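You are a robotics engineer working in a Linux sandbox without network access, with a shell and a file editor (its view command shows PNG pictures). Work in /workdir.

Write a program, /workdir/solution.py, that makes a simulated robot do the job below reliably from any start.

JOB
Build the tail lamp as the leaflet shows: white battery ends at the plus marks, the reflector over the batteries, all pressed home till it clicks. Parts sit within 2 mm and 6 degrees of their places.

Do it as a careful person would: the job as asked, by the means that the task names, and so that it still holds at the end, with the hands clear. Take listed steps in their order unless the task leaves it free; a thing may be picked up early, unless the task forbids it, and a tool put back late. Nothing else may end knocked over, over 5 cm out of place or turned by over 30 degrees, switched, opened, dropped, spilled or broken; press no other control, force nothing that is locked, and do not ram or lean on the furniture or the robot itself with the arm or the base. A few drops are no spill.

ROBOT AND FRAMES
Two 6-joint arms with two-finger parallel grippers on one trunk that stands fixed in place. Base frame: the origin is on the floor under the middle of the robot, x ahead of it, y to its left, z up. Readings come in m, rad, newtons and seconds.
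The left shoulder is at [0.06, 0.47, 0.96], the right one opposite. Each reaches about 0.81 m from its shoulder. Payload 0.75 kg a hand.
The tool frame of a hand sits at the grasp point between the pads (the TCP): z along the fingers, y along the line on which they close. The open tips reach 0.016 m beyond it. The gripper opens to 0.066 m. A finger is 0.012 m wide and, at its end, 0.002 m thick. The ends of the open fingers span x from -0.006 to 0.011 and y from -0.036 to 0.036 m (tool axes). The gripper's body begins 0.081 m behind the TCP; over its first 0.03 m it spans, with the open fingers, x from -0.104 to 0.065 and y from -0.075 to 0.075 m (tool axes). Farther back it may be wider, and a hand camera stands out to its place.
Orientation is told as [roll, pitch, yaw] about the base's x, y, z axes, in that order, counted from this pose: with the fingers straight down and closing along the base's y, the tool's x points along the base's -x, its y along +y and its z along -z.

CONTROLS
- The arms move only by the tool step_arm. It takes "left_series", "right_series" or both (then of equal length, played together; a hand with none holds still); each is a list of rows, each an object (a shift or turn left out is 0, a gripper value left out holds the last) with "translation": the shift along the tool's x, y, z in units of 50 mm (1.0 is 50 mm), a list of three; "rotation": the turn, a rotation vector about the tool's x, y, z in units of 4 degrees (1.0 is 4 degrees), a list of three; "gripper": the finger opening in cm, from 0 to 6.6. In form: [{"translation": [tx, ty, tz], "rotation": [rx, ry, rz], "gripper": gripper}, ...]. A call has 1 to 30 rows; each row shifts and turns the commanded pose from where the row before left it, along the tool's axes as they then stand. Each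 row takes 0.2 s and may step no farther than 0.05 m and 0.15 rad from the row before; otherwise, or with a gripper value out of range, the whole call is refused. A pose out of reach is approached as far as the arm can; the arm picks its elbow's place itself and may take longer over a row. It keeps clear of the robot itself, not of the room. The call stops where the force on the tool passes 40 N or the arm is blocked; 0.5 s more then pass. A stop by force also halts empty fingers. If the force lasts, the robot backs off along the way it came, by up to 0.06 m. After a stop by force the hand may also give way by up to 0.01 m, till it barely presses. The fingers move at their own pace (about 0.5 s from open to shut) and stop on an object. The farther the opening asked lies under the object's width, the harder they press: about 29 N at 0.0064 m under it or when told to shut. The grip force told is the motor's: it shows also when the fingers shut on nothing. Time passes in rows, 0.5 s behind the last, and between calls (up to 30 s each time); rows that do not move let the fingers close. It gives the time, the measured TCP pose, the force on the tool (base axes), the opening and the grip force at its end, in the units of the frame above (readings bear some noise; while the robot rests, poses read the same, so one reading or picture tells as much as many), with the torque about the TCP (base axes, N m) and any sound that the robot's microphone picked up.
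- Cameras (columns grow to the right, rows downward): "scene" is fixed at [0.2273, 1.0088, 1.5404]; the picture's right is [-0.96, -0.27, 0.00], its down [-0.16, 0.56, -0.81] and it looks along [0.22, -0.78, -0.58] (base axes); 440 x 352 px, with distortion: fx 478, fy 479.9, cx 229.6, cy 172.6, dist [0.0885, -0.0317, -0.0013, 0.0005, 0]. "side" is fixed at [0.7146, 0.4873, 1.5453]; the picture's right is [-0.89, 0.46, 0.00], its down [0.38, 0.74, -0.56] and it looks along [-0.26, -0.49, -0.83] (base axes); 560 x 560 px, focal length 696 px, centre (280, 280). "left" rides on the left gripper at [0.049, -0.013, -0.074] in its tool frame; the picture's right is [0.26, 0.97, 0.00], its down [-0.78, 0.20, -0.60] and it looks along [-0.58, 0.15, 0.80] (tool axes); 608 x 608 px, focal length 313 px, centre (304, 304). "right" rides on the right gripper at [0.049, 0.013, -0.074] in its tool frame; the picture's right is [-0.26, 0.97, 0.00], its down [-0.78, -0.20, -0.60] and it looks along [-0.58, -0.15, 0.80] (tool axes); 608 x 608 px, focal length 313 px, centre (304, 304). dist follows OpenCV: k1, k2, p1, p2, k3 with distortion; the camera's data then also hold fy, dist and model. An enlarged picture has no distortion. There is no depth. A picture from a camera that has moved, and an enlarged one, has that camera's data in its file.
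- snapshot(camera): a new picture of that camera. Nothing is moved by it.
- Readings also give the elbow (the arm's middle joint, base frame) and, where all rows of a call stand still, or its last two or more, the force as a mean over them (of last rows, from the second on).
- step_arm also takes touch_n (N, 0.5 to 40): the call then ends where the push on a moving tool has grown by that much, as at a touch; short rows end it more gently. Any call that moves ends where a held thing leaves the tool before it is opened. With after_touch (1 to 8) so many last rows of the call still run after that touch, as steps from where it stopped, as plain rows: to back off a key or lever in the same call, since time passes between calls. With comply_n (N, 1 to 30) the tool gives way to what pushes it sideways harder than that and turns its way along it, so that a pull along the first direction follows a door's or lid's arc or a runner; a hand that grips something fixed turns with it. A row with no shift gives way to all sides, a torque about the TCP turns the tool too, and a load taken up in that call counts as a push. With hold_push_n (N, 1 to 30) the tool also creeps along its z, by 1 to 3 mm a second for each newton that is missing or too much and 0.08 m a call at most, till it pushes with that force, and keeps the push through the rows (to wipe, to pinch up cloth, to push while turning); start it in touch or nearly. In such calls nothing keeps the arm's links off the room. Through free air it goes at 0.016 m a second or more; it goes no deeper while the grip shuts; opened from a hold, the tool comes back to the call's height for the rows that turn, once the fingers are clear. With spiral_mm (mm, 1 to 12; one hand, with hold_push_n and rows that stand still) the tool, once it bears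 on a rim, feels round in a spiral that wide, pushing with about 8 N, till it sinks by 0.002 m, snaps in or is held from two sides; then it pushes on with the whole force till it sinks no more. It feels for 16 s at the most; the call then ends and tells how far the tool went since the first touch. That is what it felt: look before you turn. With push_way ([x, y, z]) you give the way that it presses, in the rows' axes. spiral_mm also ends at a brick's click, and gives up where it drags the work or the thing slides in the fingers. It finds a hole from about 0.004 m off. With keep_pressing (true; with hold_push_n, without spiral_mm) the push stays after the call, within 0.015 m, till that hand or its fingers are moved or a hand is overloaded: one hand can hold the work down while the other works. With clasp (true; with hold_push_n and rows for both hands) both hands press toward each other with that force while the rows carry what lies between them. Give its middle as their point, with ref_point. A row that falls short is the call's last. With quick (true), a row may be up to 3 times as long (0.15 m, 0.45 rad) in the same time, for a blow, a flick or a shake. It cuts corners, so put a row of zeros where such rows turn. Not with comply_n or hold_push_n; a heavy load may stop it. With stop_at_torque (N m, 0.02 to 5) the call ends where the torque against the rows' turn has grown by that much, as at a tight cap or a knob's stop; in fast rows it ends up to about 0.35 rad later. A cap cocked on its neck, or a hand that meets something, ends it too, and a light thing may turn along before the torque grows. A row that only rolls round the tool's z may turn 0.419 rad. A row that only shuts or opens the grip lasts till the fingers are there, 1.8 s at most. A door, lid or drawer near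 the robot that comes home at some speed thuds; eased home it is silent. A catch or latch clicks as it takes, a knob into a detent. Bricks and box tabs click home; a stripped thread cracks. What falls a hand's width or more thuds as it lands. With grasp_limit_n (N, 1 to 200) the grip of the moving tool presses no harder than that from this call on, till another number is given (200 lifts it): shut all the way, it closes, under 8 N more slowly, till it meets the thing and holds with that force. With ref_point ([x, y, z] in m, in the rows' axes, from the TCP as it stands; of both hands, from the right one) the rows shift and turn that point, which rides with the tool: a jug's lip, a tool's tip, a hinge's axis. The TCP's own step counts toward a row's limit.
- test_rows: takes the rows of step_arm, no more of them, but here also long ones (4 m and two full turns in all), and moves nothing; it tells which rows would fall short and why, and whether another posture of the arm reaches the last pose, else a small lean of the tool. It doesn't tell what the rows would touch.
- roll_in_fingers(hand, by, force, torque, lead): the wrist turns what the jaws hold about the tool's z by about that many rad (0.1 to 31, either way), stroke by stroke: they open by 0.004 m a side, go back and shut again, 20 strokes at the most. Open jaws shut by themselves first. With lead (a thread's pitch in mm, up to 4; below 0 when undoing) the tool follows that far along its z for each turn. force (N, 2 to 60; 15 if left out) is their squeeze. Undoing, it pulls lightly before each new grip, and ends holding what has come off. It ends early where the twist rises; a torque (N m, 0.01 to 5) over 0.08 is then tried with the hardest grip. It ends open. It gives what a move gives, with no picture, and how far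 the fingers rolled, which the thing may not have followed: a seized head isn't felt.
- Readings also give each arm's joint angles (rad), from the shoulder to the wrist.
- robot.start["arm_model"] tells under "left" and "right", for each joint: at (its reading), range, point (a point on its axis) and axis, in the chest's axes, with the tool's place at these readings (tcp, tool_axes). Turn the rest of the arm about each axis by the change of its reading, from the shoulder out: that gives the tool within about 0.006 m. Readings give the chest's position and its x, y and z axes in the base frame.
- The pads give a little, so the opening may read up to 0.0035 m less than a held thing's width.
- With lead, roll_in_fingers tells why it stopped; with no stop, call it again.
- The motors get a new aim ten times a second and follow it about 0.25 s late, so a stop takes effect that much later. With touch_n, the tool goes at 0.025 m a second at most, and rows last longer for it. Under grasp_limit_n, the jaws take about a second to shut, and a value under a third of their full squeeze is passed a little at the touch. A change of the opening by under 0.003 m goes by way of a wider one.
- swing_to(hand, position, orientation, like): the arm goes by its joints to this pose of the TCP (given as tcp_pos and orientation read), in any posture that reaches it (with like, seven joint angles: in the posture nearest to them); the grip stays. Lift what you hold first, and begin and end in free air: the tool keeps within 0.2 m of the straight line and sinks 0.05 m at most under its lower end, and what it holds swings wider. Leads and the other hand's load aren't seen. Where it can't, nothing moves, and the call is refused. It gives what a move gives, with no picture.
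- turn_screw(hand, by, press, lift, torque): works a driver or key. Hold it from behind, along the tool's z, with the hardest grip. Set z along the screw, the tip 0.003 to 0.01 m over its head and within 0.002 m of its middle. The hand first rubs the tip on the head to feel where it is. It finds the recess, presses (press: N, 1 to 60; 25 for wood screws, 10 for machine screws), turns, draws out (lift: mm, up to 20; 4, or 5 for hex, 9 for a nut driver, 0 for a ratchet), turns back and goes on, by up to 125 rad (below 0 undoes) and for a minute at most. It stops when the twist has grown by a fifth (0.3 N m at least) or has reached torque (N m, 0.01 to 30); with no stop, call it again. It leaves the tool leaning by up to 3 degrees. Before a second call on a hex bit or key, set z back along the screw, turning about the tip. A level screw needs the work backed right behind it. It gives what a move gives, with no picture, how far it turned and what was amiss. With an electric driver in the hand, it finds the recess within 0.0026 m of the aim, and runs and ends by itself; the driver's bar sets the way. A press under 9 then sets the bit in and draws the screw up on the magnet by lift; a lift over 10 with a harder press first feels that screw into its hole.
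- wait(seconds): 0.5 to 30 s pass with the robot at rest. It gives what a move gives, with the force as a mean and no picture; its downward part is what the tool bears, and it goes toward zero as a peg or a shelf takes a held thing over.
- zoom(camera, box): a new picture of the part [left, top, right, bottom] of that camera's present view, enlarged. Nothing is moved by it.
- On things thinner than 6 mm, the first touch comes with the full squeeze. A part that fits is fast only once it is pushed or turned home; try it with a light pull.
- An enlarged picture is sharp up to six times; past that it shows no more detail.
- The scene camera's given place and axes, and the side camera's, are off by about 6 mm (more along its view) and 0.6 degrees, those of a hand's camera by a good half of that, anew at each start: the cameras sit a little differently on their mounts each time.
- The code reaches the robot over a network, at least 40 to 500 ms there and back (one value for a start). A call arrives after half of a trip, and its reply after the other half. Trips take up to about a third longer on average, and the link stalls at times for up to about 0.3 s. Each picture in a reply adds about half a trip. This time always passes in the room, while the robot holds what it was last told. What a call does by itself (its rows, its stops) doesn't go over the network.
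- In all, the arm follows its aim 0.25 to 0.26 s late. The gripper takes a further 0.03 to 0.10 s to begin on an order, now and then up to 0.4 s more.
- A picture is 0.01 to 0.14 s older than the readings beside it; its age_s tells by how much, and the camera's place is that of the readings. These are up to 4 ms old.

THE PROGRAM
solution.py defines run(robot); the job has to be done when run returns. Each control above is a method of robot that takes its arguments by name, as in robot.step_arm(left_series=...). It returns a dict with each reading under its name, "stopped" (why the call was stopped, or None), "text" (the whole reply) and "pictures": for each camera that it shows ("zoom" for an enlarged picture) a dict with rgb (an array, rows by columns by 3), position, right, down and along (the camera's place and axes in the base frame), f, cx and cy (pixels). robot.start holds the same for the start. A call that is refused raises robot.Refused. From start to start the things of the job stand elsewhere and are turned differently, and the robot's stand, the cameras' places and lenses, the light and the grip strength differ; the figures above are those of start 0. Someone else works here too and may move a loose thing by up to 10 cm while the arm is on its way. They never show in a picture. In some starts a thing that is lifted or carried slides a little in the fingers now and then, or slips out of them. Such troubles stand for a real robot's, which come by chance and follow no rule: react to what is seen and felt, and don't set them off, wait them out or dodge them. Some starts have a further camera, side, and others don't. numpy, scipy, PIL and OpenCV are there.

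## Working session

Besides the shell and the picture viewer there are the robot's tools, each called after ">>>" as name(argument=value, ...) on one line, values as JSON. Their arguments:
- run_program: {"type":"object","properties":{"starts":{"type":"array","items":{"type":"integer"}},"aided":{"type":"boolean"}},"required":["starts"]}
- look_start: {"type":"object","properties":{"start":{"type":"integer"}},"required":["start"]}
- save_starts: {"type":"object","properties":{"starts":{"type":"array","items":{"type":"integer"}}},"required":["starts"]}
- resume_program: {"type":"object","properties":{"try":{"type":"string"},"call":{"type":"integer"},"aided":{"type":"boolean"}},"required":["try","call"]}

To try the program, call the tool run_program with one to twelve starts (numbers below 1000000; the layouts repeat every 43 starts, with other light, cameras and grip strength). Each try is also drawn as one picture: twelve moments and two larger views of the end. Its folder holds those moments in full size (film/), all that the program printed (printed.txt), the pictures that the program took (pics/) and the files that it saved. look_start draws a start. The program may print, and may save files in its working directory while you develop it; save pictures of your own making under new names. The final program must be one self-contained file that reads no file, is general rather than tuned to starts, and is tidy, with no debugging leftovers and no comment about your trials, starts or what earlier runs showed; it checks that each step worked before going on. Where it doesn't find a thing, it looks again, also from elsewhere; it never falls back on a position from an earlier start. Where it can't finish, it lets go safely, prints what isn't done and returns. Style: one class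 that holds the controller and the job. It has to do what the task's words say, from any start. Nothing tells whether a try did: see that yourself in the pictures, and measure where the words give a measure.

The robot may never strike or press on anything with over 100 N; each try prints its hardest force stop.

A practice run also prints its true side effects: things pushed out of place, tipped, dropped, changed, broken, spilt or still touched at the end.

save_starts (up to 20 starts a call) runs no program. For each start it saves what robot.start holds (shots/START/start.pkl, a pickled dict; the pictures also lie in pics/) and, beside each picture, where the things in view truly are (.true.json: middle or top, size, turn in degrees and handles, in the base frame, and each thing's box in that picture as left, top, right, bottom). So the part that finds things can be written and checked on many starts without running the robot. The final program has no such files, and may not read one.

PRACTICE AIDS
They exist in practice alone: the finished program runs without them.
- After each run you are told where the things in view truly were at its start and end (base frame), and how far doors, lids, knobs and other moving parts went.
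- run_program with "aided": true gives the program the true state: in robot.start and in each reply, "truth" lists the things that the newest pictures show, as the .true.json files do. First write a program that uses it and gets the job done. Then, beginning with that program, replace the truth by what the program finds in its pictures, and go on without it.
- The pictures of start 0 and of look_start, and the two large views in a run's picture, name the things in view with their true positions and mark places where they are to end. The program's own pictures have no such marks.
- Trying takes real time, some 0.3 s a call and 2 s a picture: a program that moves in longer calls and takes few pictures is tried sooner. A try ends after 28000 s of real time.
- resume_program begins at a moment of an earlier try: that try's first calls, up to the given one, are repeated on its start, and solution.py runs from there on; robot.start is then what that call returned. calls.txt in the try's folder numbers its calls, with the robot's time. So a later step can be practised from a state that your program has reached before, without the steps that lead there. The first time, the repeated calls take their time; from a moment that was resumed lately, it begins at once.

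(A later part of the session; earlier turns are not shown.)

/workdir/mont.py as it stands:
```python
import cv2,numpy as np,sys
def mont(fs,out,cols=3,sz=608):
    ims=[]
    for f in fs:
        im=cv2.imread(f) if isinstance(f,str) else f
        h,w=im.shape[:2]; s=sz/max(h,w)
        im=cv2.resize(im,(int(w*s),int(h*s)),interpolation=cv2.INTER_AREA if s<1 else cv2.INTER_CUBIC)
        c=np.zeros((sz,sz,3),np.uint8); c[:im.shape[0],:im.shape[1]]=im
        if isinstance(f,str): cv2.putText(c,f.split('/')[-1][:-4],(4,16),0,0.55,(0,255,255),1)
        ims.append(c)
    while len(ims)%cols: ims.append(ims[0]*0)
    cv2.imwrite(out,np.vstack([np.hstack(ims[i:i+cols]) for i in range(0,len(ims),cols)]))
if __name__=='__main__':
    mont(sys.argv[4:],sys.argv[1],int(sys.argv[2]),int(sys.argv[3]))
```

```bash
cd /workdir; R=runs/031_start48; python3 mont.py v/a.png 4 450 $R/d0362_held.jpg $R/d0368_sight_base.jpg $R/d0371_sight_base.jpg $R/d0379_sight_base.jpg $R/d0391_held.jpg $R/d0400_sight_base.jpg $R/d0410_held.jpg $R/d0421_sight_base.jpg $R/d0424_sight_base.jpg $R/d0436_cmp.jpg $R/d0450_cmp.jpg $R/d0468_sight_base.jpg
```

```text
(no output)
```

View /workdir/v/a.png

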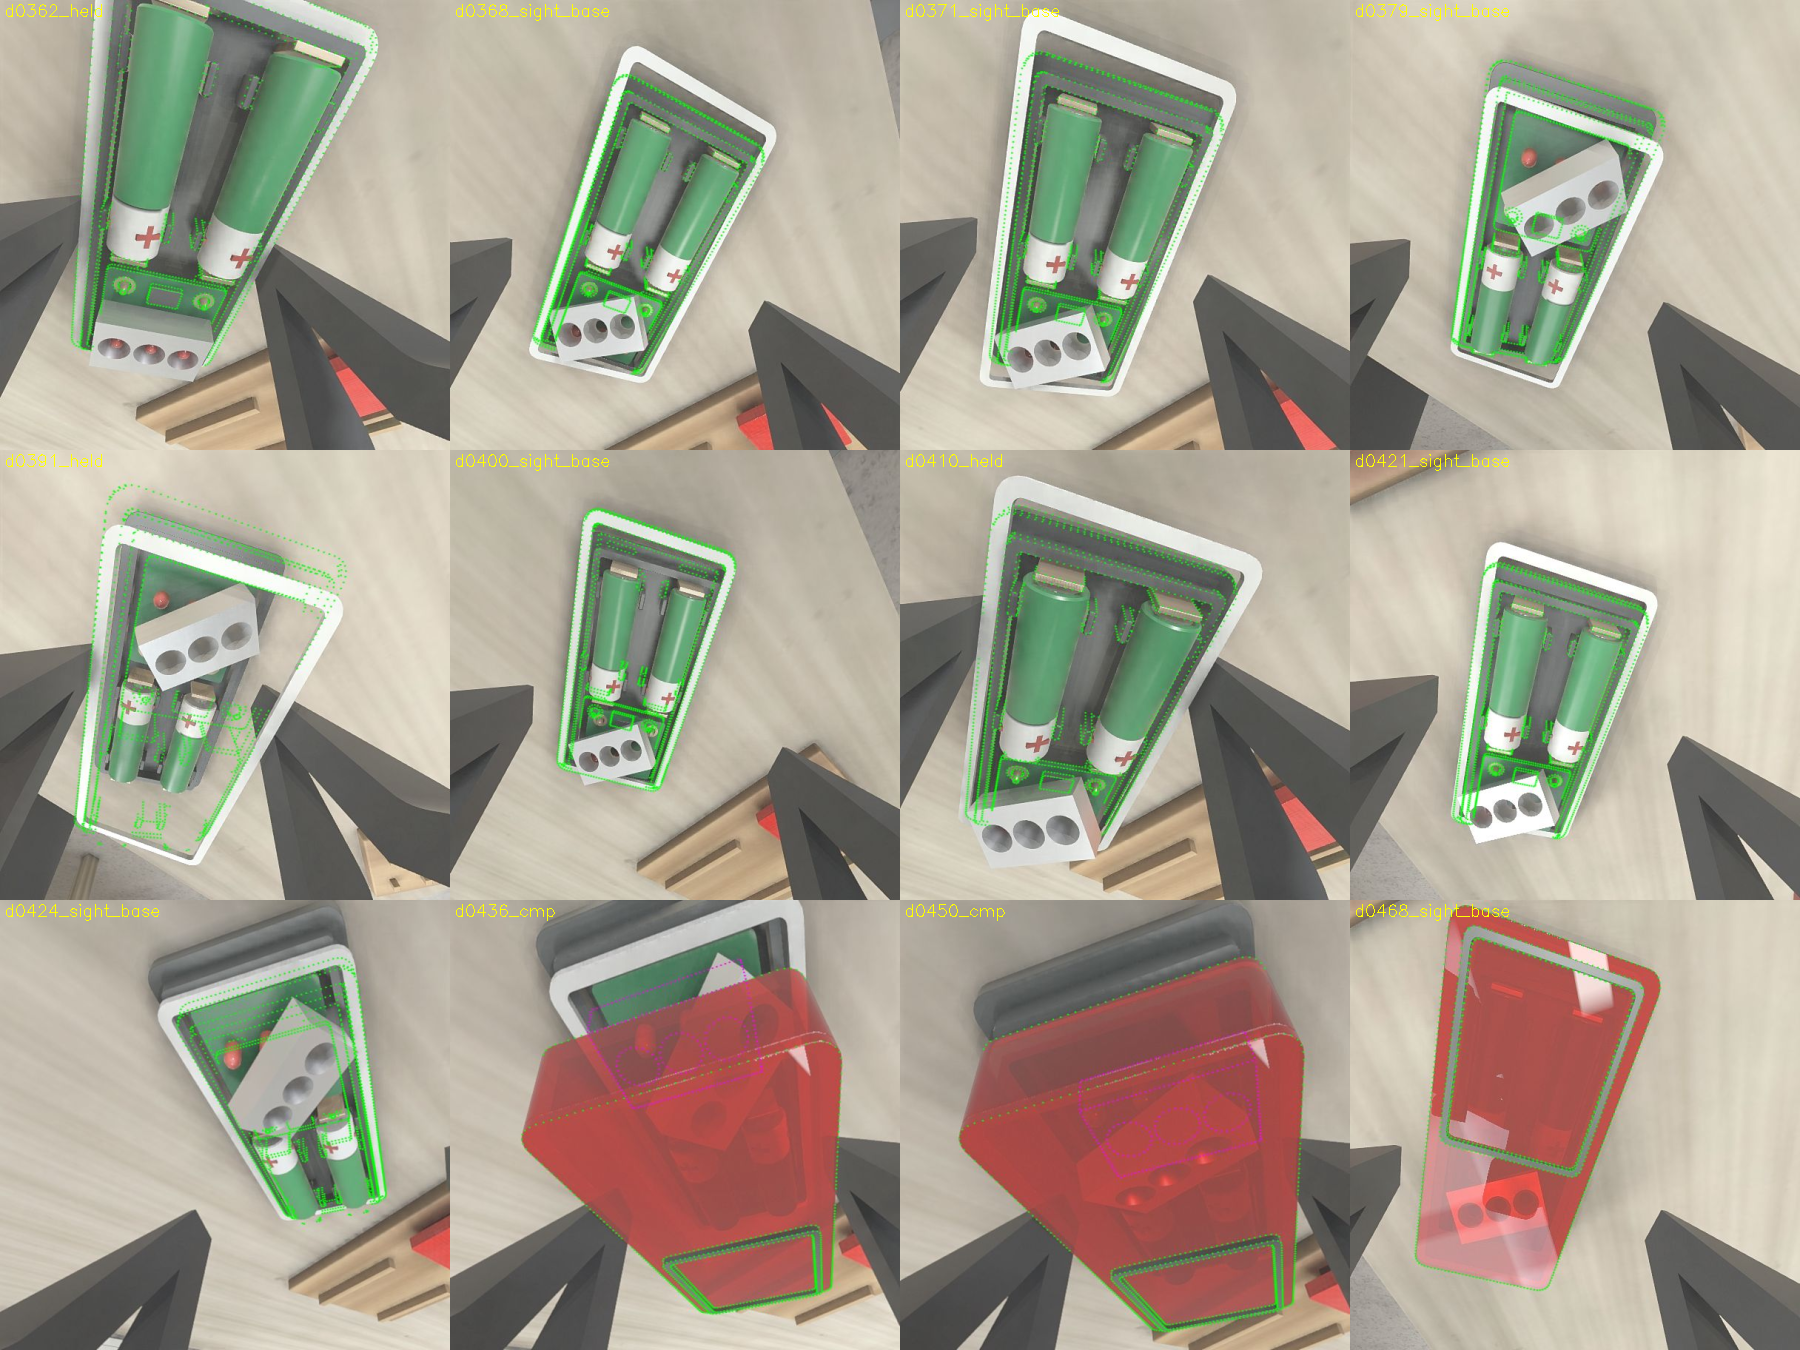

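```bash
cd /workdir; cat > snd.py <<'E'
import glob,re,collections,sys
C=collections.Counter(); M=collections.Counter(); n=0
for f in sorted(sum([glob.glob(f'runs/{r}_start*/log.txt') for r in sys.argv[1:]],[])):
    k=0; n+=1; cur=None
    for l in open(f):
        m=re.search(r'MOVE (base|battery|circuit|mirror|seal|lens|reflector)',l)
        if m:
            if m[1]=='base': M[k]+=1
            cur=m[1]
        if 'FIT_IN' in l and 'seated True' in l: k+=1
        m=re.search(r'heard (.*) stopped',l)
        if m and m[1]!='None': C[cur,m[1]]+=1
print(n,'runs'); print(sorted(M.items()))
for k,v in sorted(C.items(),key=str): print(k,v)
E
python3 snd.py 025 026 027 028 029 030 031; cat src/plan.py
```

```text
64 runs
[(0, 75), (1, 1), (2, 14), (3, 2), (4, 5), (5, 7), (6, 11)]
('base', 'None stopped') 3
('battery', 'None stopped') 7
('battery', 'snap') 119
('circuit', 'None stopped') 31
('circuit', 'snap') 60
('lens', 'None stopped') 6
('lens', 'pop') 1
('lens', 'snap') 53
('mirror', 'thud') 1
('reflector', 'None stopped') 3
('reflector', 'pop') 1
('reflector', 'snap') 52
('seal', 'None stopped') 9
(None, 'None stopped') 1
from calib import *

# ---------------------------------------------------------------- grasps, steps and the choice among them

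def grasp(x, z, yaw, lean, width, heel=0, cost=0.0, fits=True):
    """A way to hold a part: the fingertips' place in its frame (mm), their angles (degrees) and the width held."""
    low, z = z * MM, z + 4 * abs(np.sin(lean * DEG))
    cost += 0.5 * (lean / (30 if lean > 0 else 20)) ** 2 + 0.3 * (x / 30) ** 2 + 0.1 * abs(heel)
    return SimpleNamespace(tool=pinch(x, 0, z, yaw * DEG, lean * DEG, heel * DEG), point=shift(x, 0, z),
                           low=low, width=width * MM, cost=cost, fits=fits)


def plain_grasps(z, widths, leans):
    return [grasp(0, z, yaw + end, lean, width) for yaw, width in widths for end in (0, 180) for lean in leans]


def grasps_of(name):
    leans = (-16, -8, 0, 8, 16, 24)
    ends = [(0, 1), (180, -1)]
    if name == "base":
        return ([grasp(way * x, 1.5, yaw, lean, 58) for yaw, way in ends for x in (0, 15, 30) for lean in (*leans, 32, 40)]
                + [grasp(52.75, 6, yaw, lean, 2.5, cost=0.8, fits=False) for yaw in (90, -90) for lean in (16, 24, 32, 40)])
    if name == "lens":
        return ([grasp(way * x, 11, yaw, lean, 58, fits=x < 30 and lean < 40)
                 for yaw, way in ends for x in (0, 18, 32) for lean in (*leans, 32, 40)])
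    if name == "seal":
        return (plain_grasps(-1.3, [(0, 58)], leans)
                + [grasp(56.1, -1.3, yaw, lean, 3.7, cost=1, fits=False) for yaw in (90, -90) for lean in (0, 12, 24)])
    if name == "overturned circuit board":  # here, the grasps that fit are those for a quarter turn
        return ([grasp(0, 1.5, yaw, lean, 38, fits=False) for yaw, _ in ends for lean in (0, 16, 32)]
                + [grasp(-1, 1.5, yaw, -way * lean, 38) for yaw, way in ends for lean in (36, 45, 52)])
    return {"battery": plain_grasps(-2, [(0, 14)], (*leans, 32)),
            "circuit board": plain_grasps(-1, [(0, 38), (90, 38)], leans),
            "mirror block": plain_grasps(3.5, [(0, 37), (90, 22)], (*leans, 32, 40)),
            "reflector": plain_grasps(4, [(0, 44), (90, 52)], leans)}[name]


def ring(reach, push, slant):
    """For a part that goes round the lamp's wall: the height in the lamp at which fingertips are beside it, with its
    play, and that at which they push its end (mm); the pitch (degrees) from which one end is still up on the wall."""
    pushes = [grasp(end * 76, push, yaw, lean, 16, cost=-2) for yaw in (0, 180) for end in (-1, 1) for lean in (-4, 4, 11, 18)]
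    return SimpleNamespace(reach=reach, pushes=pushes, slant=slant * DEG)


def step(name, seat, entry, play, care, ring=None, clicks=True):
    """A step of the leaflet: the part's seat in the base, the height over it at which the part is guided, and its play
    (mm); what an awkward posture costs; whether the part goes round the wall; and whether it clicks."""
    return SimpleNamespace(name=name, seat=shift(*seat), entry=entry, play=play, care=care, ring=ring, clicks=clicks)


STEPS = [
    step("battery", (-22.6, 13, 13.5), 11.5, 0.6, 0.7),
    step("battery", (-22.6, -13, 13.5), 11.5, 0.6, 0.7),
    step("circuit board", (29, 0, 12), 5, 0.5, 1.0),
    step("mirror block", (35, 0, 13.6), 8.5, 0.6, 0.7, clicks=False),
    step("seal", (0, 0, 5), 6.1, 1.0, 1.2, ring((7, 1.2), 1.2, 1.6), clicks=False),
    step("lens", (0, 0, 7.3), 3.6, 1.0, 1.2, ring((22, 4), 23, 0.55)),
    step("reflector", (-26, 0, 31.3), 2.2, 0.35, 1.5),
]
GRASPS = {name: grasps_of(name) for name in KINDS}
DEPTH_PLAY = {"base": 1.5, "battery": 1.5, "mirror block": 2, "lens": 3}  # mm that the fingertips may be too high or low
MOVE_COSTS = {"base": 1.0, "lens": 0.8, "mirror block": 0.8, "reflector": 2.0, "circuit board": 6.0, "battery": 6.0, "seal": 6.0}


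def hand_points(opening):
    """Points on the outside of the fingers and of the gripper's body, in the tool frame."""
    fingers = [(x, opening / MM / 2 + out, z) for z, out, xs in ((16, 3, (0, 9)), (3, 8, (-5, 12)), (-10, 13, (-10, 14)),
                                                                 (-30, 24, (-16, 18)), (-60, 23, (-22, 22))) for x in xs]
    body = [(-24, 75, -87), (24, 75, -87), (65, 15, -81), (-104, 16, -111)]
    return np.array([(x, side * y, z) for x, y, z in fingers + body for side in (1, -1)]) * MM


def strain(arm, tools, care=0.0):
    """How awkward poses of the tool are for an arm; endless where it can't take them. Care asks for a bent elbow."""
    cost = np.full(len(tools), np.inf)
    near = np.linalg.norm(wrist_of(arm.chain, tools), axis=1) < arm.chain.lengths.sum() - 5 * MM
    offset, sag, _ = np.split(arm.errors, 3)
    q = inverse(arm.chain, tools[near]) - offset - sag * [0, -0.55, -0.3, 0, 0, 0]
    low, high = arm.chain.limits.T
    room = np.minimum(q - low, high - q).min(1)
    straight = 12 * care * np.maximum(1.05 - q[:, 2], 0) ** 2 + 10 * np.maximum(0.75 - q[:, 2], 0) ** 2
    spare, close = np.ones(len(q)), tools[near, 0, 3] < arm.chain.trunk[0] + 0.19
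    spare[close] = trunk_room(arm.chain, q[close], hand_points(WIDE_OPEN)) - (15 * MM if care else 0)
    cramped = 100 * np.maximum(0.24 - room, 0) ** 2 + 2 * np.maximum(1 - spare / (25 * MM), 0) ** 2
    able = (room > 0.22) & (q[:, 2] > 0.58) if care else (room > 0.12) & (q[:, 2] > STRAIGHT_ELBOW + 0.1)
    able &= spare > 6 * MM
    cost[near] = np.where(able, straight + cramped + 0.3 * q[:, 3] ** 2 + 0.01 * q[:, 5] ** 2, np.inf)
    return cost


def clearance(points, obstacles):
    """How far points are, across the table, from the nearest of some rectangles (pose, half sizes in mm, top)."""
    least = np.full(points.shape[:-1], np.inf)
    for T, half, _ in obstacles:
        beyond = np.abs(carry(inv(T), points)[..., :2]) - half * MM
        least = np.minimum(least, np.linalg.norm(np.maximum(beyond, 0), axis=-1) + np.minimum(beyond.max(-1), 0))
    return least


def has_room(part_kind, places, ground, obstacles, margin):
    """At which poses a part lies on the known ground (points) and, with a margin (mm), clear of the obstacles."""
    half, bounds = part_kind.half * MM, ConvexHull(ground).equations
    axes, middles = places[:, :2, :2], places[:, :2, 3]
    feet = (axes @ outline(*half * 0.7).T).transpose(0, 2, 1) + middles[:, None]
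    free = (feet @ bounds[:, :2].T + bounds[:, 2] < 0).all((1, 2))
    half = half + np.array(margin) * MM
    for T, other, _ in obstacles:
        between, overlap = middles - T[:2, 3], np.abs(T[:2, :2].T @ axes)
        free &= np.any(np.c_[np.abs(between @ T[:2, :2]) - overlap @ half - other * MM,
                             np.abs(between[:, None] @ axes)[:, 0] - other * MM @ overlap - half] > 0, axis=1)
    return free


def free_places(part_kind, ground, obstacles, height):
    """Poses at which a part can lie on the table with room for the fingers."""
    long = part_kind.half.max() > 30
    xs, ys = (np.arange(a, b, 15 * MM) for a, b in zip(ground.min(0), ground.max(0)))
    x, y, yaw = (a.ravel() for a in np.meshgrid(xs, ys, np.arange(0, 360, 20 if long else 45) * DEG))
    places = np.tile(pose(z=height - part_kind.foot * MM), (len(x), 1, 1))
    places[:, :3, :3] = Rotation.from_rotvec(np.outer(yaw, UP)).as_matrix()
    places[:, 0, 3], places[:, 1, 3] = x, y
    return places[has_room(part_kind, places, ground, obstacles, (9 if long else 16, 16))]


def holding_costs(arms, grasps, places, care=0.0):
    """For each arm and grasp (rows), the cost of holding a part at each place."""
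    return np.array([strain(arm, places @ g.tool, care) + g.cost / 2 for arm in arms for g in grasps])


def pushing_costs(arms, pushes, places, obstacles):
    """For each arm and push (rows), the cost of pushing a ring's end with the lamp at each place."""
    high = [thing for thing in obstacles if thing[2] > places[0, 2, 3] + pushes[0].low - 3 * MM]
    tips = np.array([[(places @ g.point @ shift(y=y))[:, :3, 3] for y in (-18, 0, 18)] for g in pushes])
    free = np.tile(clearance(tips, high).min(1) > 9 * MM, (len(arms), 1))
    return np.where(free, holding_costs(arms, pushes, places), np.inf)


def slab(top):
    """An obstacle that has no end."""
    return np.eye(4), np.full(2, np.inf), top


def crowding(held, place, obstacles):
    """A cost for open fingers or a hand that would come down on a neighbouring thing."""
    points = carry(place @ held.tool, hand_points(min(held.width + 14 * MM, WIDE_OPEN)))
    depths = [np.minimum(2 * MM - clearance(points, [thing]), thing[2] + 2 * MM - points[:, 2]).max() for thing in obstacles]
    return 0.8 * max([0, *depths]) / MM
```

```bash
cd /workdir; for s in 2 7; do echo == $s; grep -nE "MOVE|Trouble|FIT_IN|PUSH|holds_fast|left lamp|heard|SURVEY" runs/031_start$s/log.txt | cut -c1-200; done
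```

```text
== 2
30:  42 SURVEY base(423 114 739.4 -4°) battery(367 -7 757.0 100°) battery(323 -15 757.0 -80°) circuit board(446 262 756.6 -82°) mirror block(272 -102 740.1 16°) seal(533 239 758.3 98°) lens(449 -3 738
31:  42 MOVE battery left x0 yaw180 lean-0 heel0 w14 from (367 -7 757.0 100°) to None clock 79.1
34:Trouble: the base is not where it was.
42:  73 SURVEY base(327 97 739.5 -4°) table 739.4 clock 205.7
43:  73 MOVE battery left x0 yaw0 lean8 heel0 w14 from (367 -5 756.9 100°) to None clock 205.7
58:      [call 100 heard snap stopped None ]
62: 106   holds_fast True 0.18/743[-5.  -2.4  2.9 -1.   0.5  0. ] 0.39/739[-0.1 -0.1 -0.4  0.2 -0.   0.1] 0.39/740[-0.4 -0.3 -0.9  0.2  1.   0.4]
64: 107   left lamp False 
67: 112  FIT_IN None seated True clock 322.3
68: 112 MOVE battery left x0 yaw180 lean-0 heel0 w14 from (323 -11 758.1 -80°) to None clock 322.3
85:      [call 138 heard snap stopped None ]
88: 143   holds_fast False 0.12/610[ 1.3  0.8 -0.8 -0.1 -1.1  1.7] 0.12/632[-0.5 -1.4 -1.1 -0.2 -1.7  2. ] 0.07/652[-0.3 -0.7 -0.4 -0.5  0.6  0.1]
90: 144   left lamp False 
96: 152  FIT_IN raised seated False clock 425.1
97:Trouble: the battery is not down in its place.
100: 155 MOVE battery left x0 yaw180 lean8 heel0 w14 from (304 91 753.0 -5°) to None clock 430.0
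103: 159 MOVE battery left x0 yaw180 lean8 heel0 w14 from (304 115 757.9 -5°) to None clock 455.2
111:      [call 171 heard None stopped stopped in row 4 (left hand): the held thing left the tool; the commanded pose is now the measured one ]
113:Trouble: the battery is not in the fingers.
116: 174 MOVE battery left x0 yaw180 lean-8 heel0 w14 from (304 116 756.7 -6°) to None clock 498.4
125: 188   holds_fast False 0.15/619[ 1.7  0.7 -0.1  0.7 -0.3 -0. ]
127: 190  FIT_IN raised seated False clock 540.7
128:Trouble: the lamp is not where it was.
143: 231 SURVEY base(331 98 740.8 -6°) table 740.7 clock 696.5
144: 231 MOVE battery left x0 yaw0 lean8 heel0 w14 from (307 114 757.7 -6°) to None clock 696.5
153: 246   holds_fast False 0.09/571[ 0.6 -0.1  0.8 -0.9  0.1  0.8]
155: 248  FIT_IN raised seated False clock 778.1
156:Trouble: the lamp is not where it was.
170: 291 SURVEY base(331 97 741.4 -6°) table 741.1 clock 945.6
171: 291 MOVE battery left x0 yaw0 lean-0 heel0 w14 from (311 113 758.6 -7°) to None clock 945.6
179: 305   holds_fast False 0.08/507[ 0.1  0.4 -1.1  0.8 -0.7  0.1]
181: 307  FIT_IN raised seated False clock 1027.1
182:Trouble: the lamp is not where it was.
184:      [call 308 heard None stopped stopped in row 1 (left hand): the held thing left the tool; the commanded pose is now the measured one ]
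185:Trouble: the battery is not in the fingers.
196: 353 SURVEY base(327 71 740.3 -3°) battery(304 80 760.4 -2°) table 740.7 clock 1208.7
197: 353 MOVE battery left x0 yaw180 lean16 heel0 w14 from (304 80 760.4 -2°) to None clock 1208.7
206: 368   holds_fast False 0.08/655[ 1.3  1.1  0.5 -0.5 -0.3  0. ]
208: 370  FIT_IN raised seated False clock 1294.5
209:Trouble: the lamp is not where it was.
224: 411 SURVEY base(330 69 740.9 -3°) table 740.9 clock 1428.4
225: 411 MOVE battery left x0 yaw0 lean16 heel0 w14 from (306 82 758.3 -3°) to None clock 1428.4
233: 425   holds_fast False 0.08/599[ 0.5 -0.4  0.   0.5  0.2 -0.8]
235: 427  FIT_IN raised seated False clock 1505.3
236:Trouble: the lamp is not where it was.
250: 467 SURVEY base(331 67 740.8 -4°) table 741.0 clock 1649.7
251: 467 MOVE battery left x0 yaw180 lean-16 heel0 w14 from (310 82 757.9 -4°) to None clock 1649.7
259: 480   holds_fast False 0.09/595[ 1.6  1.4 -0.3 -0.2  0.2  0.3]
261: 482  FIT_IN raised seated False clock 1723.6
262:Trouble: the lamp is not where it was.
276: 523 SURVEY base(331 66 741.3 -4°) table 741.4 clock 1873.7
277: 523 MOVE battery left x0 yaw0 lean24 heel0 w14 from (308 81 758.5 -4°) to None clock 1873.7
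286: 539   holds_fast False 0.09/600[ 0.3 -0.  -0.3  0.5  0.4  1.4]
288: 541  FIT_IN raised seated False clock 1959.1
289:Trouble: the lamp is not where it was.
303: 581 SURVEY base(332 66 741.5 -3°) table 741.9 clock 2105.6
304: 581 MOVE battery left x0 yaw180 lean-0 heel0 w14 from (310 81 758.8 -4°) to None clock 2105.6
313: 595   holds_fast False 0.10/668[ 1.5  1.2  1.2 -0.7 -0.6  0.1]
315: 597  FIT_IN raised seated False clock 2193.1
316:Trouble: the lamp is not where it was.
== 7
36:  55 SURVEY base(505 35 740.3 -102°) battery(329 -120 757.8 66°) battery(288 -102 757.7 -113°) circuit board(430 242 757.2 -94°) mirror block(302 -2 740.3 159°) seal(511 202 758.5 86°) lens(481 -11
37:  55 MOVE base left x-30 yaw180 lean24 heel0 w58 from (505 35 740.3 -102°) to (374 -1 740.1 -100°) clock 97.3
50:  77 MOVE battery right x0 yaw180 lean-8 heel0 w14 from (330 -119 757.0 66°) to None clock 171.3
68:      [call 110 heard snap stopped None ]
71: 115   holds_fast True 0.21/682[ 5.9 -2.5  3.1 -0.4  0.8 -0. ] 0.41/737[ 3.6 -0.8 -0.   0.3  0.1  0.2] 0.41/738[-0.5 -0.7  1.3 -0.3  0.9 -2. ]
73: 116   left lamp False 
76: 121  FIT_IN None seated True clock 285.7
77: 121 MOVE battery right x0 yaw0 lean8 heel0 w14 from (288 -98 755.5 -114°) to None clock 285.7
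93:      [call 143 heard snap stopped None ]
96: 148   holds_fast True 0.24/696[ 2.8  2.6  7.9  0.3 -0.9  0.3] 0.41/641[ 3.3  0.   0.2 -0.5 -0.2  0.3] 0.43/683[-0.4 -0.7 -2.3 -2.8  0.8 -0.7]
98: 149   left lamp False 
101: 154  FIT_IN None seated True clock 365.9
102: 154 MOVE circuit board left x0 yaw180 lean8 heel0 w38 from (431 245 755.2 -94°) to None clock 365.9
119:      [call 189 heard snap stopped None ]
123: 195   holds_fast True 0.27/425[ 1.   3.   0.4  0.2  0.4 -0.8] 0.49/476[-2.1 -0.8 -0.2 -0.1 -0.2 -0.5] 0.48/477[ 0.8  0.3 -1.3  0.2 -2.6 -0.2]
125: 196   left lamp False 
128: 201   left lamp True 0.48/955[-3.9 -3.9 -0.1 -0.1 -0.  -1.5] 0.35/955[ -1.9  -1.  -10.4   0.1   0.8  -1.7]
130: 203  FIT_IN None seated True clock 483.7
131: 203 MOVE mirror block right x0 yaw-90 lean-0 heel0 w22 from (302 2 738.4 -21°) to None clock 483.7
153: 236  FIT_IN None seated True clock 566.4
154: 236 MOVE seal left x0 yaw180 lean-0 heel0 w58 from (512 206 757.2 -94°) to None clock 566.4
181: 267   PUSH True -1.0
186: 272  FIT_IN None seated True clock 670.5
187: 272 MOVE lens right x0 yaw0 lean8 heel0 w58 from (481 -116 737.1 -135°) to None clock 670.5
212:      [call 307 heard snap stopped None ]
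266: 369  FIT_IN raised seated False clock 879.0
267:Trouble: the lens is not down in its place.
270: 372 MOVE lens left x0 yaw180 lean-0 heel0 w58 from (351 7 746.0 -99°) to (344 359 738.6 -20°) clock 883.9
277: 383   holds_fast False 0.26/244[-0.3 -0.7  0.   0.1 -0.1  0.4]
281:      [call 389 heard None stopped stopped in row 10 (left hand): the force on the tool passed its limit at 40 N (the readings are from after the stop); the commanded pose is now the measured one 
282:      [call 390 heard None stopped stopped in row 8 (left hand): the force on the tool passed its limit at 40 N (the readings are from after the stop); the commanded pose is now the measured one ]
286: 395 MOVE lens left x0 yaw180 lean-0 heel0 w58 from (348 357 746.0 -20°) to None clock 945.6
289:Trouble: the base is not where it was.
292: 462 SURVEY baseNone table 738.6 clock 1090.8
```

```bash
cd /workdir; sed -n 268,292p runs/031_start7/log.txt | cut -c1-250; grep -E "^ *(38[5-9]|39[0-2])" runs/031_start7/calls.txt | cut -c1-200; echo; grep -h "stopped stopped" runs/02[5-9]*/log.txt runs/03*/log.txt | sed -E 's/call [0-9]+//; s/row [0-9]+//' | cut -c1-140 | sort | uniq -c; grep -c "stopped stopped" runs/02[5-9]*/log.txt runs/03*/log.txt | grep -v ":0"; grep GROUND runs/031_start7/log.txt
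```

```text
 371    grip 72.4 -> 64.4
 372       tip [350.5   4.7 836.4] F [ 0.  -0.4 -3.8]
 372 MOVE lens left x0 yaw180 lean-0 heel0 w58 from (351 7 746.0 -99°) to (344 359 738.6 -20°) clock 883.9
 375   sight lens far True 0.63/665[-1.   0.7 -1.7  0.1 -0.   0.2] 0.63/665[ 4.1 -4.1 -1.7  0.1  0.2 -8.6] 0.63/665[ 0.  0. -0.  0. -0. -0.] (352 7 744.3 -99°)
 377    home True 1 [-0.6 -0.1 -2.9  0.  -0.1 -0.1] q3 1.05
 378   sight lens near True 0.58/629[ 0.1 -0.2  0.1 -0.2  0.1  0. ] 0.59/629[-0. -0.  0. -0.  0.  0.] (352 7 744.4 -99°)
 379       tip [352.2   7.1 756.2] F [ 0.7 -2.   2.3]
 380    grip 0.0 -> 56.8
 382   held 0.57/611[-0.2  0.2 -0.1  0.1  0.1 -0.1] width 56.8
 383   holds_fast False 0.26/244[-0.3 -0.7  0.   0.1 -0.1  0.4]
 383  put_down (344 359 738.6 -20°)
 385   held 0.58/611[-0. -0. -0. -0.  0. -0.] width 56.8
 387    home True 2 [-0.3  0.1 -0.7  0.5  0.1  0.3] q3 2.27
      [call 389 heard None stopped stopped in row 10 (left hand): the force on the tool passed its limit at 40 N (the readings are from after the stop); the commanded pose is now the measured one ]
      [call 390 heard None stopped stopped in row 8 (left hand): the force on the tool passed its limit at 40 N (the readings are from after the stop); the commanded pose is now the measured one ]
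 392    grip 68.0 -> 65.8
 393       tip [348.2 358.5 776.1] F [ 0.2 -0.7 -5.7]
 395   sight lens far True 0.63/665[-0.7 -0.6  7.4 -0.3  0.2  0. ] 0.30/665[-9.5  1.5  0.2 -0.6 -0.9 -5. ] 0.63/665[-0. -0.  0. -0.  0.  0.] (348 357 746.0 -20°)
 395 MOVE lens left x0 yaw180 lean-0 heel0 w58 from (348 357 746.0 -20°) to None clock 945.6
 397   sight base far False 0.01/1505[ 6.9  4.   2.3 -0.2 -0.2  0.6] 0.01/1300[-3.5 -5.3 -2.2  0.8  0.5 -2.4] (351 6 738.9 -98°)
 399   sight base far False 0.01/1496[ 6.8  3.3  1.3 -0.2 -0.   1.8] 0.01/1737[ 1.1 -2.8  1.5 -0.3 -0.5  1.8] (351 6 738.9 -98°)
Trouble: the base is not where it was.
 401    grip 73.8 -> 65.8
 402       tip [357.9   9.4 888.5] F [ 1.7 -4.7 -3.9]
 462 SURVEY baseNone table 738.6 clock 1090.8
385 927.9 s zoom
386 930.7 s step_arm
387 932.6 s step_arm
388 934.6 s step_arm
389 937.2 s step_arm
390 939.7 s step_arm
391 940.8 s step_arm
392 942.4 s step_arm

     12       [ heard None stopped stopped in  (left hand): the force on the tool passed its limit at 40 N (the readings are from after the stop); t
      1       [ heard None stopped stopped in  (left hand): the force on the tool passed its limit at 41 N (the readings are from after the stop); t
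      1       [ heard None stopped stopped in  (left hand): the force on the tool passed its limit at 44 N (the readings are from after the stop); t
      2       [ heard None stopped stopped in  (left hand): the force on the tool passed its limit at 46 N (the readings are from after the stop); t
      2       [ heard None stopped stopped in  (left hand): the force on the tool passed its limit at 47 N (the readings are from after the stop); t
      3       [ heard None stopped stopped in  (left hand): the force on the tool passed its limit at 48 N (the readings are from after the stop); t
      1       [ heard None stopped stopped in  (left hand): the force on the tool passed its limit at 49 N (the readings are from after the stop); t
      1       [ heard None stopped stopped in  (left hand): the force on the tool passed its limit at 53 N (the readings are from after the stop); t
      1       [ heard None stopped stopped in  (left hand): the force on the tool passed its limit at 54 N (the readings are from after the stop); t
      1       [ heard None stopped stopped in  (left hand): the force on the tool passed its limit at 56 N (the readings are from after the stop); t
     10       [ heard None stopped stopped in  (left hand): the held thing left the tool; the commanded pose is now the measured one ]
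      8       [ heard None stopped stopped in  (right hand): the force on the tool passed its limit at 40 N (the readings are from after the stop); 
      1       [ heard None stopped stopped in  (right hand): the force on the tool passed its limit at 42 N (the readings are from after the stop); 
      1       [ heard None stopped stopped in  (right hand): the force on the tool passed its limit at 44 N (the readings are from after the stop); 
      1       [ heard None stopped stopped in  (right hand): the force on the tool passed its limit at 46 N (the readings are from after the stop); 
      1       [ heard None stopped stopped in  (right hand): the force on the tool passed its limit at 49 N (the readings are from after the stop); 
      1       [ heard None stopped stopped in  (right hand): the force on the tool passed its limit at 50 N (the readings are from after the stop); 
      1       [ heard None stopped stopped in  (right hand): the force on the tool passed its limit at 51 N (the readings are from after the stop); 
     11       [ heard None stopped stopped in  (right hand): the held thing left the tool; the commanded pose is now the measured one ]
runs/026_start17/log.txt:2
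runs/026_start19/log.txt:1
runs/027_start20/log.txt:3
runs/027_start22/log.txt:2
runs/028_start17/log.txt:1
runs/028_start24/log.txt:1
runs/028_start26/log.txt:6
runs/028_start30/log.txt:1
runs/029_start3/log.txt:11
runs/029_start9/log.txt:20
runs/030_start60/log.txt:1
runs/030_start61/log.txt:1
runs/030_start65/log.txt:2
runs/031_start1/log.txt:1
runs/031_start2/log.txt:2
runs/031_start46/log.txt:2
runs/031_start48/log.txt:1
runs/031_start7/log.txt:2
  55 GROUND [ 253.7 -180.9] [558. 414.]
```

```bash
cd /workdir; for s in 43 46 49 68 52 54 67; do echo == $s; grep -nE "Trouble|holds_fast|END" runs/031_start$s/log.txt | cut -c1-200; done; R=runs/031_start2; python3 mont.py v/a.png 3 500 $R/d0106_fast.jpg $R/d0143_fast.jpg $R/d0188_fast.jpg $R/d0246_fast.jpg $R/d0368_fast.jpg runs/031_start7/d0383_fast.jpg
```

```text
== 43
106:Trouble: the circuit board is not in the fingers.
244: 335 END clock 818.8
== 46
79:Trouble: the battery is not in the fingers.
95:Trouble: the battery is not in the fingers.
273: 385 END clock 1001.6
== 49
44:Trouble: the fingers didn't get round the base.
211:Trouble: the seal is not down in its place.
223: 314   holds_fast False 0.21/955[ 0.3  2.2 -0.4 -0.5 -0.3  0.1]
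275:Trouble: the lens is not where it was.
342: 487 END clock 1189.6
== 68
125:Trouble: the fingers didn't close on the mirror block.
132:Trouble: the mirror block is not where it was.
256: 367 END clock 946.3
== 52
229: 319 END clock 770.0
== 54
221: 325 END clock 772.6
== 67
224: 307 END clock 696.1
```

View /workdir/v/a.png

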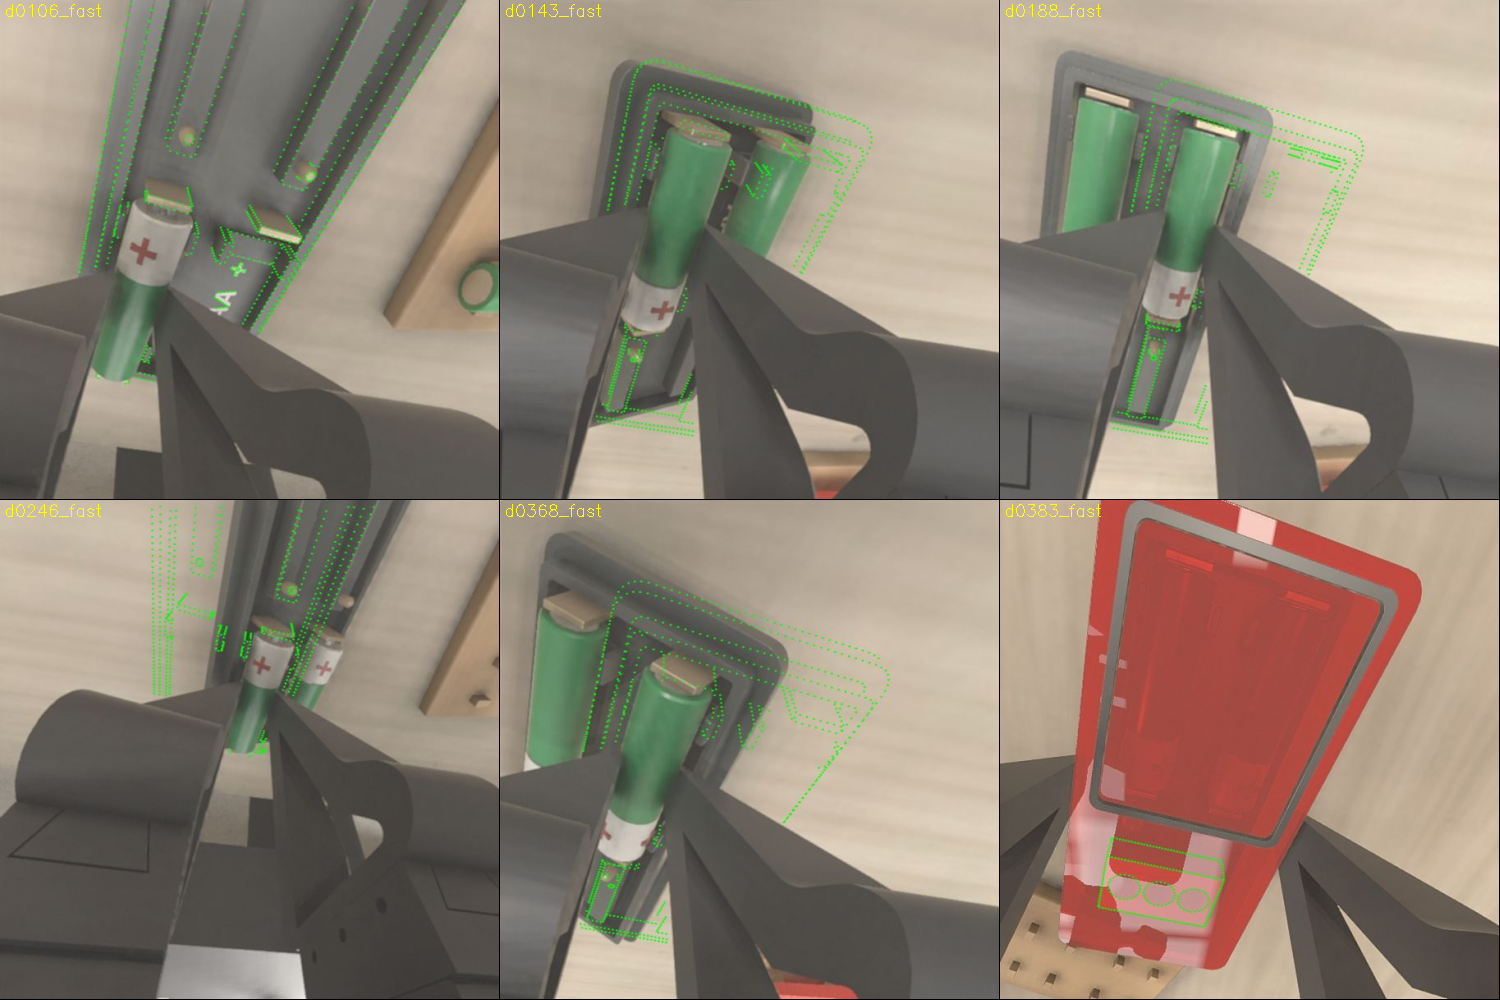

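```bash
cd /workdir; grep -l "heard pop" runs/*/log.txt; for f in $(grep -l "heard pop" runs/02[3-9]*/log.txt runs/030*/log.txt); do echo == $f; grep -B14 -A14 "heard pop" $f | cut -c1-200; done; grep -h "heard" runs/*/log.txt | grep -v "heard None" | sed -E 's/call [0-9]+//' | cut -c1-60 | sort | uniq -c
```

```text
runs/026_start0/log.txt
runs/031_start48/log.txt
== runs/026_start0/log.txt
 335    home True 2 [-0.8 -0.1  0.4 -0.  -0.2 -0.3] q3 1.86
 336       tip [371.2 217.1 759.5] F [ 0.2 -2.1  2.7]
 337    grip 0.0 -> 50.9
 339   held 0.64/207[-0.2 -0.1  0.   0.1  0.6 -0.2] width 50.9
 341   cmp 0.66/207[ 0.1 -0.   0.1  0.1 -0.1 -0. ] 0.55/561[ 0.3 -0.2 -0.  -0.3  0.1 -0.2] REL [ 0.8 -3.1 15.6  0.2 -0.3  0.7]
 343    home True 2 [-0.9  0.  -0.5  0.1  0.1 -0.5] q3 1.13
 345    home True 1 [ 0.1 -0.1 -1.   0.  -0.3 -0. ] q3 1.14
 346   cmp 0.52/613[-0.2 -0.   0.4  0.1 -0.1  0.2] REL [-0.9  0.7  6.4 -0.1  0.4 -0.1]
 347       rel [ 0.4 -0.3  0.7 -0.5 -0.1 -0.2] F [-4.4  4.5  4.6] want [ 0.  15.2  0.   0.   0.   0. ] got [ 0.4 12.7 -4.2 -3.3  2.7 -0.1]
 347   lowered [ 0.4 -0.3  0.7]
 348   cmp 0.53/617[ 0.4 -0.  -0.2 -0.1  0.1 -0. ] REL [-0.  -0.4  0.9 -0.4 -0.2 -0.2]
 349    bear 6 z 768.3 [ 4.8 -4.3 10.2]
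 350    bear 12 z 768.2 [ 3.  -2.6 14.5]
 351    bear 19 z 766.9 [ 4.3 -4.3 20.5]
      [call 352 heard pop stopped None ]
 354   cmp 0.47/587[-1.5 -1.1  1.3 -0.9 -0.1  0.1] REL [ 3.4 -1.2  6.8  0.3 -0.5 -0.3]
 355    home True 1 [ 0.2  0.8  0.2 -0.5 -0.5  0.4] q3 1.13
 360    home True 4 [-0.4  0.1  0.7 -0.1  0.1  0.1] q3 1.11
 361   cmp 0.49/569[ 0.4  1.5  0.2  0.4 -0.1  0.2] REL [-1.  -0.9  4.9 -0.3  0.  -0.3]
 365    home True 4 [ 0.  -0.  -0.3 -0.1 -0.1 -0.1] q3 1.12
 366   cmp 0.47/568[ 0.1  1.7  0.3  0.2 -0.1  0.3] REL [-1.1 -1.1  5.8 -0.1  0.2 -0.2]
 373    home True 7 [-0.2 -0.3  0.3 -0.4 -0.4  0. ] q3 1.12
 374   cmp 0.47/565[ 0.2  2.   0.3  0.4 -0.   0.1] REL [-1.  -1.   5.1 -0.   0.4 -0.1]
 376    home True 2 [-0.3  0.3  0.4 -0.1 -0.4  0. ] q3 1.12
 377   cmp 0.45/567[ 0.2  1.2  0.3  0.2 -0.   0.3] REL [-0.9 -0.9  5.  -0.1  0.4 -0.3]
 379    home True 2 [ 0.   0.2  0.1 -0.2 -0.4 -0.2] q3 1.12
 380   cmp 0.47/565[-0.1  1.6  0.3  0.3 -0.   0.5] REL [-1.  -1.   5.3 -0.1  0.4 -0.2]
 381       rel [ 1.6 -1.9 -0.  -0.4 -0.2 -0.3] F [-5.3  6.7  4.1] want [ 0.  13.2  0.   0.   0.   0. ] got [0.4 8.4 2.9 0.3 0.8 0.1]
 381   lowered [ 1.6 -1.9 -0. ]
      2       [ heard pop stopped None ]
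    284       [ heard snap stopped None ]
      1       [ heard thud stopped None ]
```

```bash
cd /workdir; cat src/find.py; sed -n 60,137p src/fit.py
```

```text
from parts import *

# ---------------------------------------------------------------- finding parts by their colours

def tints_of(rgb):
    """Brightness, redness and yellowness, which exposure and colour cast only shift."""
    red, green, blue = np.moveaxis(np.log(rgb.astype(np.float32) + 12), -1, 0)
    return np.dstack([0.6 * (red + green + blue) / 3, red - green, green - blue])


def stencil(part_kind, yaw):
    """A part's tints from above, less their mean, and the window in which they count."""
    half, cell, fine = part_kind.half, part_kind.cell, 4
    radius = int((np.linalg.norm(half) + 9) * MM / cell)

    def fill(canvas, polygon, value):
        points = carry(pose(yaw=yaw), np.c_[polygon, np.zeros(len(polygon))])[:, :2] * MM / cell + radius
        cv2.fillPoly(canvas, [np.rint((points + 0.5) * fine - 0.5).astype(np.int32)], value)

    size = 2 * radius + 1
    tints, window = np.zeros((size * fine, size * fine, 3), np.float32), np.zeros((size * fine, size * fine), np.float32)
    fill(window, outline(*half + 7, 6), 1)
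    for polygon, tint in part_kind.paint:
        fill(tints, polygon, tuple(np.multiply(tint, [0.6, 1, 1])))
    if part_kind is KINDS["seal"]:
        fill(window, outline(*half - 10), 0)
    tints, window = (cv2.resize(a, (size, size), interpolation=cv2.INTER_AREA) for a in (tints, window))
    tints = cv2.GaussianBlur(tints, (0, 0), 0.6).transpose(2, 0, 1)
    window /= window.sum()
    tints -= (tints * window).sum((1, 2), keepdims=True)
    return np.vstack([tints * window / np.sqrt((tints ** 2 * window).sum()), window[None]])


def clear_of(view, covers):
    """Which pixels the given solids (camera frame) leave free."""
    grid = np.stack(np.meshgrid(*[np.arange(2, n, 4) for n in view.size]), -1)
    rays = np.c_[(grid.reshape(-1, 2) - view.centre) / view.f, np.ones(grid.size // 2)]
    free = ~hidden(rays, np.zeros(3), covers, 1.5 * MM)
    return cv2.resize(free.reshape(grid.shape[:2]).astype(np.float32), tuple(view.size.tolist()))


def likely_places(view, camera, clear, part_kind, height, low, high, count):
    """The poses at which a part, lying at a height within a rectangle, looks most like the picture."""
    half, cell = part_kind.half, part_kind.cell
    rim = half.max() * MM
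    xs, ys = (a - rim + cell * np.arange(fft.next_fast_len(int((b - a + 2 * rim) / cell) + 12, True))
              for a, b in zip(low, high))
    grid = np.stack(np.meshgrid(xs, ys, [height + (min(part_kind.top, 3) if part_kind.foot else 0.5 * part_kind.top + 2) * MM]), -1)[:, :, 0]
    pixels = project(view, carry(inv(camera), grid))
    blur = max(cell * view.f / (camera[2, 3] - height) / 3.5, 0.3)
    tints = lookup(cv2.GaussianBlur(tints_of(view.rgb), (0, 0), blur), pixels).transpose(2, 0, 1)
    shown = (lookup(clear, pixels) > 0.5) & (pixels >= 0).all(2) & (pixels < view.size).all(2)
    if not shown.any():
        return []
    if part_kind is KINDS["seal"]:  # a thin bright line, whatever lies on either side of it
        ridge = cv2.morphologyEx(np.ascontiguousarray(tints[0]), cv2.MORPH_TOPHAT, np.ones((5, 5), np.uint8))
        tints = np.minimum(ridge / 0.15, 1) * np.multiply(WHITE, [0.6, 1, 1])[:, None, None]
    tints = (tints - np.median(tints[:, shown], axis=1)[:, None, None]) * shown
    layers = fft.rfft2(np.vstack([tints, [(tints ** 2).sum(0), shown]]).astype(np.float32))
    best, best_yaw = np.zeros(shown.shape), np.zeros(shown.shape)
    for yaw in np.arange(0, 180 if part_kind.turnable else 360, 5 if part_kind is KINDS["seal"] else 15) * DEG:
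        pattern = stencil(part_kind, yaw)
        spectra = fft.rfft2(pattern, shown.shape).conj()
        sums = fft.irfft2(np.vstack([layers * spectra[3], [(layers[:3] * spectra[:3]).sum(0)]]), shown.shape)
        spread = np.maximum(sums[3] - (sums[:3] ** 2).sum(0), 0)
        score = np.roll(sums[5] / np.sqrt(spread + 0.002) * (sums[4] > 0.75), pattern.shape[1] // 2, (0, 1))
        best_yaw[score > best] = yaw
        best = np.maximum(best, score)
    best *= ((grid[..., :2] >= low) & (grid[..., :2] <= high)).all(2)
    places = []
    for _ in range(count):
        row, column = np.unravel_index(best.argmax(), best.shape)
        places.append((best[row, column], pose(xs[column], ys[row], height, best_yaw[row, column])))
        best[np.hypot(grid[..., 0] - xs[column], grid[..., 1] - ys[row]) < (half.min() + 15) * MM] = 0
    return places


def shows_seal(view, T, covers):
    """Whether the rim of the base at T (camera frame) is white beside the black top of its wall."""
    rim = KINDS["seal"].form.white[:, :3] + 5 * MM * UP
    wall = np.c_[np.clip(rim[:, :2], *np.outer([-1, 1], [52.7, 23.7]) * MM), np.full(len(rim), 10.9 * MM)]
    points = carry(T, np.array([rim, wall]))
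    pixels = project(view, points)
    shown = ((pixels >= 0) & (pixels < view.size)).all((0, 2))
    shown &= ~hidden(points.reshape(-1, 3), np.zeros(3), covers, 0.3 * MM).reshape(2, -1).any(0)
    white, black = lookup(view.rgb.mean(2), pixels)[:, shown]
    return shown.sum() > 20 and np.mean(white > 1.25 * black) > 0.8


def bare_table(looks, points):
    """Which of a grid of points on the table have its plain colour in some view (view, camera, covers)."""
    bare = np.zeros(points.shape[:2], bool)
    for view, camera, covers in looks:
        pixels = project(view, carry(inv(camera), points))
        shown = (lookup(clear_of(view, covers), pixels) > 0.9) & (pixels >= 0).all(2) & (pixels < view.size).all(2)
        if shown.mean() > 0.2:
            tints = lookup(cv2.GaussianBlur(tints_of(view.rgb), (0, 0), 1.5), pixels)
            bare |= shown & (np.abs(tints - np.median(tints[shown], axis=0)) < [0.2, 0.07, 0.1]).all(2)
    return bare
    steps = np.arange(-reach - 1, reach + 2)
    across = pixels[:, None] + steps[:, None] * normals[:, None]
    along = np.c_[-normals[:, 1], normals[:, 0]][:, None]
    gx = sum(lookup(view.gx, across + s * along) for s in (-1.5, 0, 1.5)) / 3
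    gy = sum(lookup(view.gy, across + s * along) for s in (-1.5, 0, 1.5)) / 3
    nx, ny = normals[:, None, None, 0], normals[:, None, None, 1]
    power = np.linalg.norm(gx * nx + gy * ny, axis=2)
    skew = np.linalg.norm(gy * nx - gx * ny, axis=2)
    left, middle, right = power[:, :-2], power[:, 1:-1], power[:, 2:]
    clean = np.maximum(middle - 1.5 * skew[:, 1:-1], 0)
    strength = np.where((middle > left) & (middle >= right), clean ** 2 / (clean + 0.006) / (clean + 0.02), 0)
    offset = steps[1:-1] + 0.5 * (left - right) / np.minimum(left - 2 * middle + right, -1e-9)
    best = np.argsort(-strength, axis=1)[:, :count]
    return np.take_along_axis(offset, best, 1), np.take_along_axis(strength, best, 1)


def whiteness(view, form, T, covers):
    """From 0 to 1, how far the picture is bright where a shape is white."""
    rows = [] if form.white is None else visible_edges(view, shape([form.white], []), T, covers)[0]
    if not len(rows):
        return 1.0
    return np.clip((lookup(view.bright, project(view, carry(T, rows[:, :3]))[None]).mean() - 0.35) / 0.4, 0, 1)


def doubt(across, up, tilt, yaw):
    """Standard deviations of a pose in its own axes, from mm and degrees."""
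    return np.array([across * MM, across * MM, up * MM, tilt * DEG, tilt * DEG, yaw * DEG])


def fit_shape(view, form, guess, spread, covers=(), reach=12, start=None):
    """Move a shape from its guessed pose (camera frame) onto the picture's edges."""
    T = (guess if start is None else start).copy()
    prior = np.diag(1 / spread ** 2)
    result = SimpleNamespace(T=T, score=0.0, count=0, weight=np.zeros((6, 6)))
    for stage, span in enumerate([reach, max(reach // 2, 4), 4]):
        rows, _ = visible_edges(view, form, T, covers)
        if len(rows) < 15:
            return result
        pixels, normals, moves = edge_geometry(view, rows, T)
        offset, strength = edge_peaks(view, pixels, normals, span)
        away = twist(inv(guess) @ T)
        step = np.zeros(6)
        widths = np.geomspace(span / 3.5, max(span / 8, 0.6), 7)
        if stage == 0:
            grid = np.arange(-span, span + 1, 1.5)
            shifts = np.stack(np.meshgrid(grid, grid), -1).reshape(-1, 2)
            bins = np.arange(-2 * span, 2 * span + 1)
            table = (strength[:, :, None] * np.exp(-0.5 * ((offset[:, :, None] - bins) / 1.5) ** 2)).max(1)
            index = np.rint(shifts @ normals.T).astype(int) + 2 * span
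            votes = table[np.arange(len(rows)), index].sum(1) * (1 - 0.1 * (shifts ** 2).sum(1) / span ** 2)
            wanted = normals @ shifts[votes.argmax()]
            step = np.linalg.solve(0.05 * moves.T @ moves + prior, 0.05 * moves.T @ wanted)
        for width in widths:
            miss = offset - (moves @ step)[:, None]
            weight = strength * np.exp(-0.5 * (miss / width) ** 2)
            weight /= weight.sum(1, keepdims=True) + 0.25
            trust = 0.15 / width ** 2
            normal = trust * (moves * weight.sum(1)[:, None]).T @ moves + prior
            step = np.linalg.solve(normal, trust * moves.T @ (weight * offset).sum(1) - prior @ away)
        T = T @ untwist(step)
    miss = offset - (moves @ step)[:, None]
    score = (strength * np.exp(-0.5 * miss ** 2)).max(1).mean() * whiteness(view, form, T, covers)
    return SimpleNamespace(T=T, score=score, count=len(rows), weight=normal - prior)


def merit(fit):
    return fit.score * np.sqrt(fit.count)


def best_fit(view, form, guess, spread, covers=(), tries=1):
    """The best of several fits that begin at different poses round the guess."""
    scale = view.f / max(guess[2, 3], 0.05)
    reach = int(np.clip(2 * spread[:3].max() * scale, 8, 40))
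    scatter = np.random.default_rng(0).normal(size=(tries, 6)) * 0.6
    scatter[0] = 0
    fits = [fit_shape(view, form, guess, spread, covers, reach, guess @ untwist(s * spread)) for s in scatter]
    fits = sorted(fits, key=merit)[-2:]
    return max((fit_shape(view, form, guess, spread, covers, 8, f.T) for f in fits), key=merit)
```

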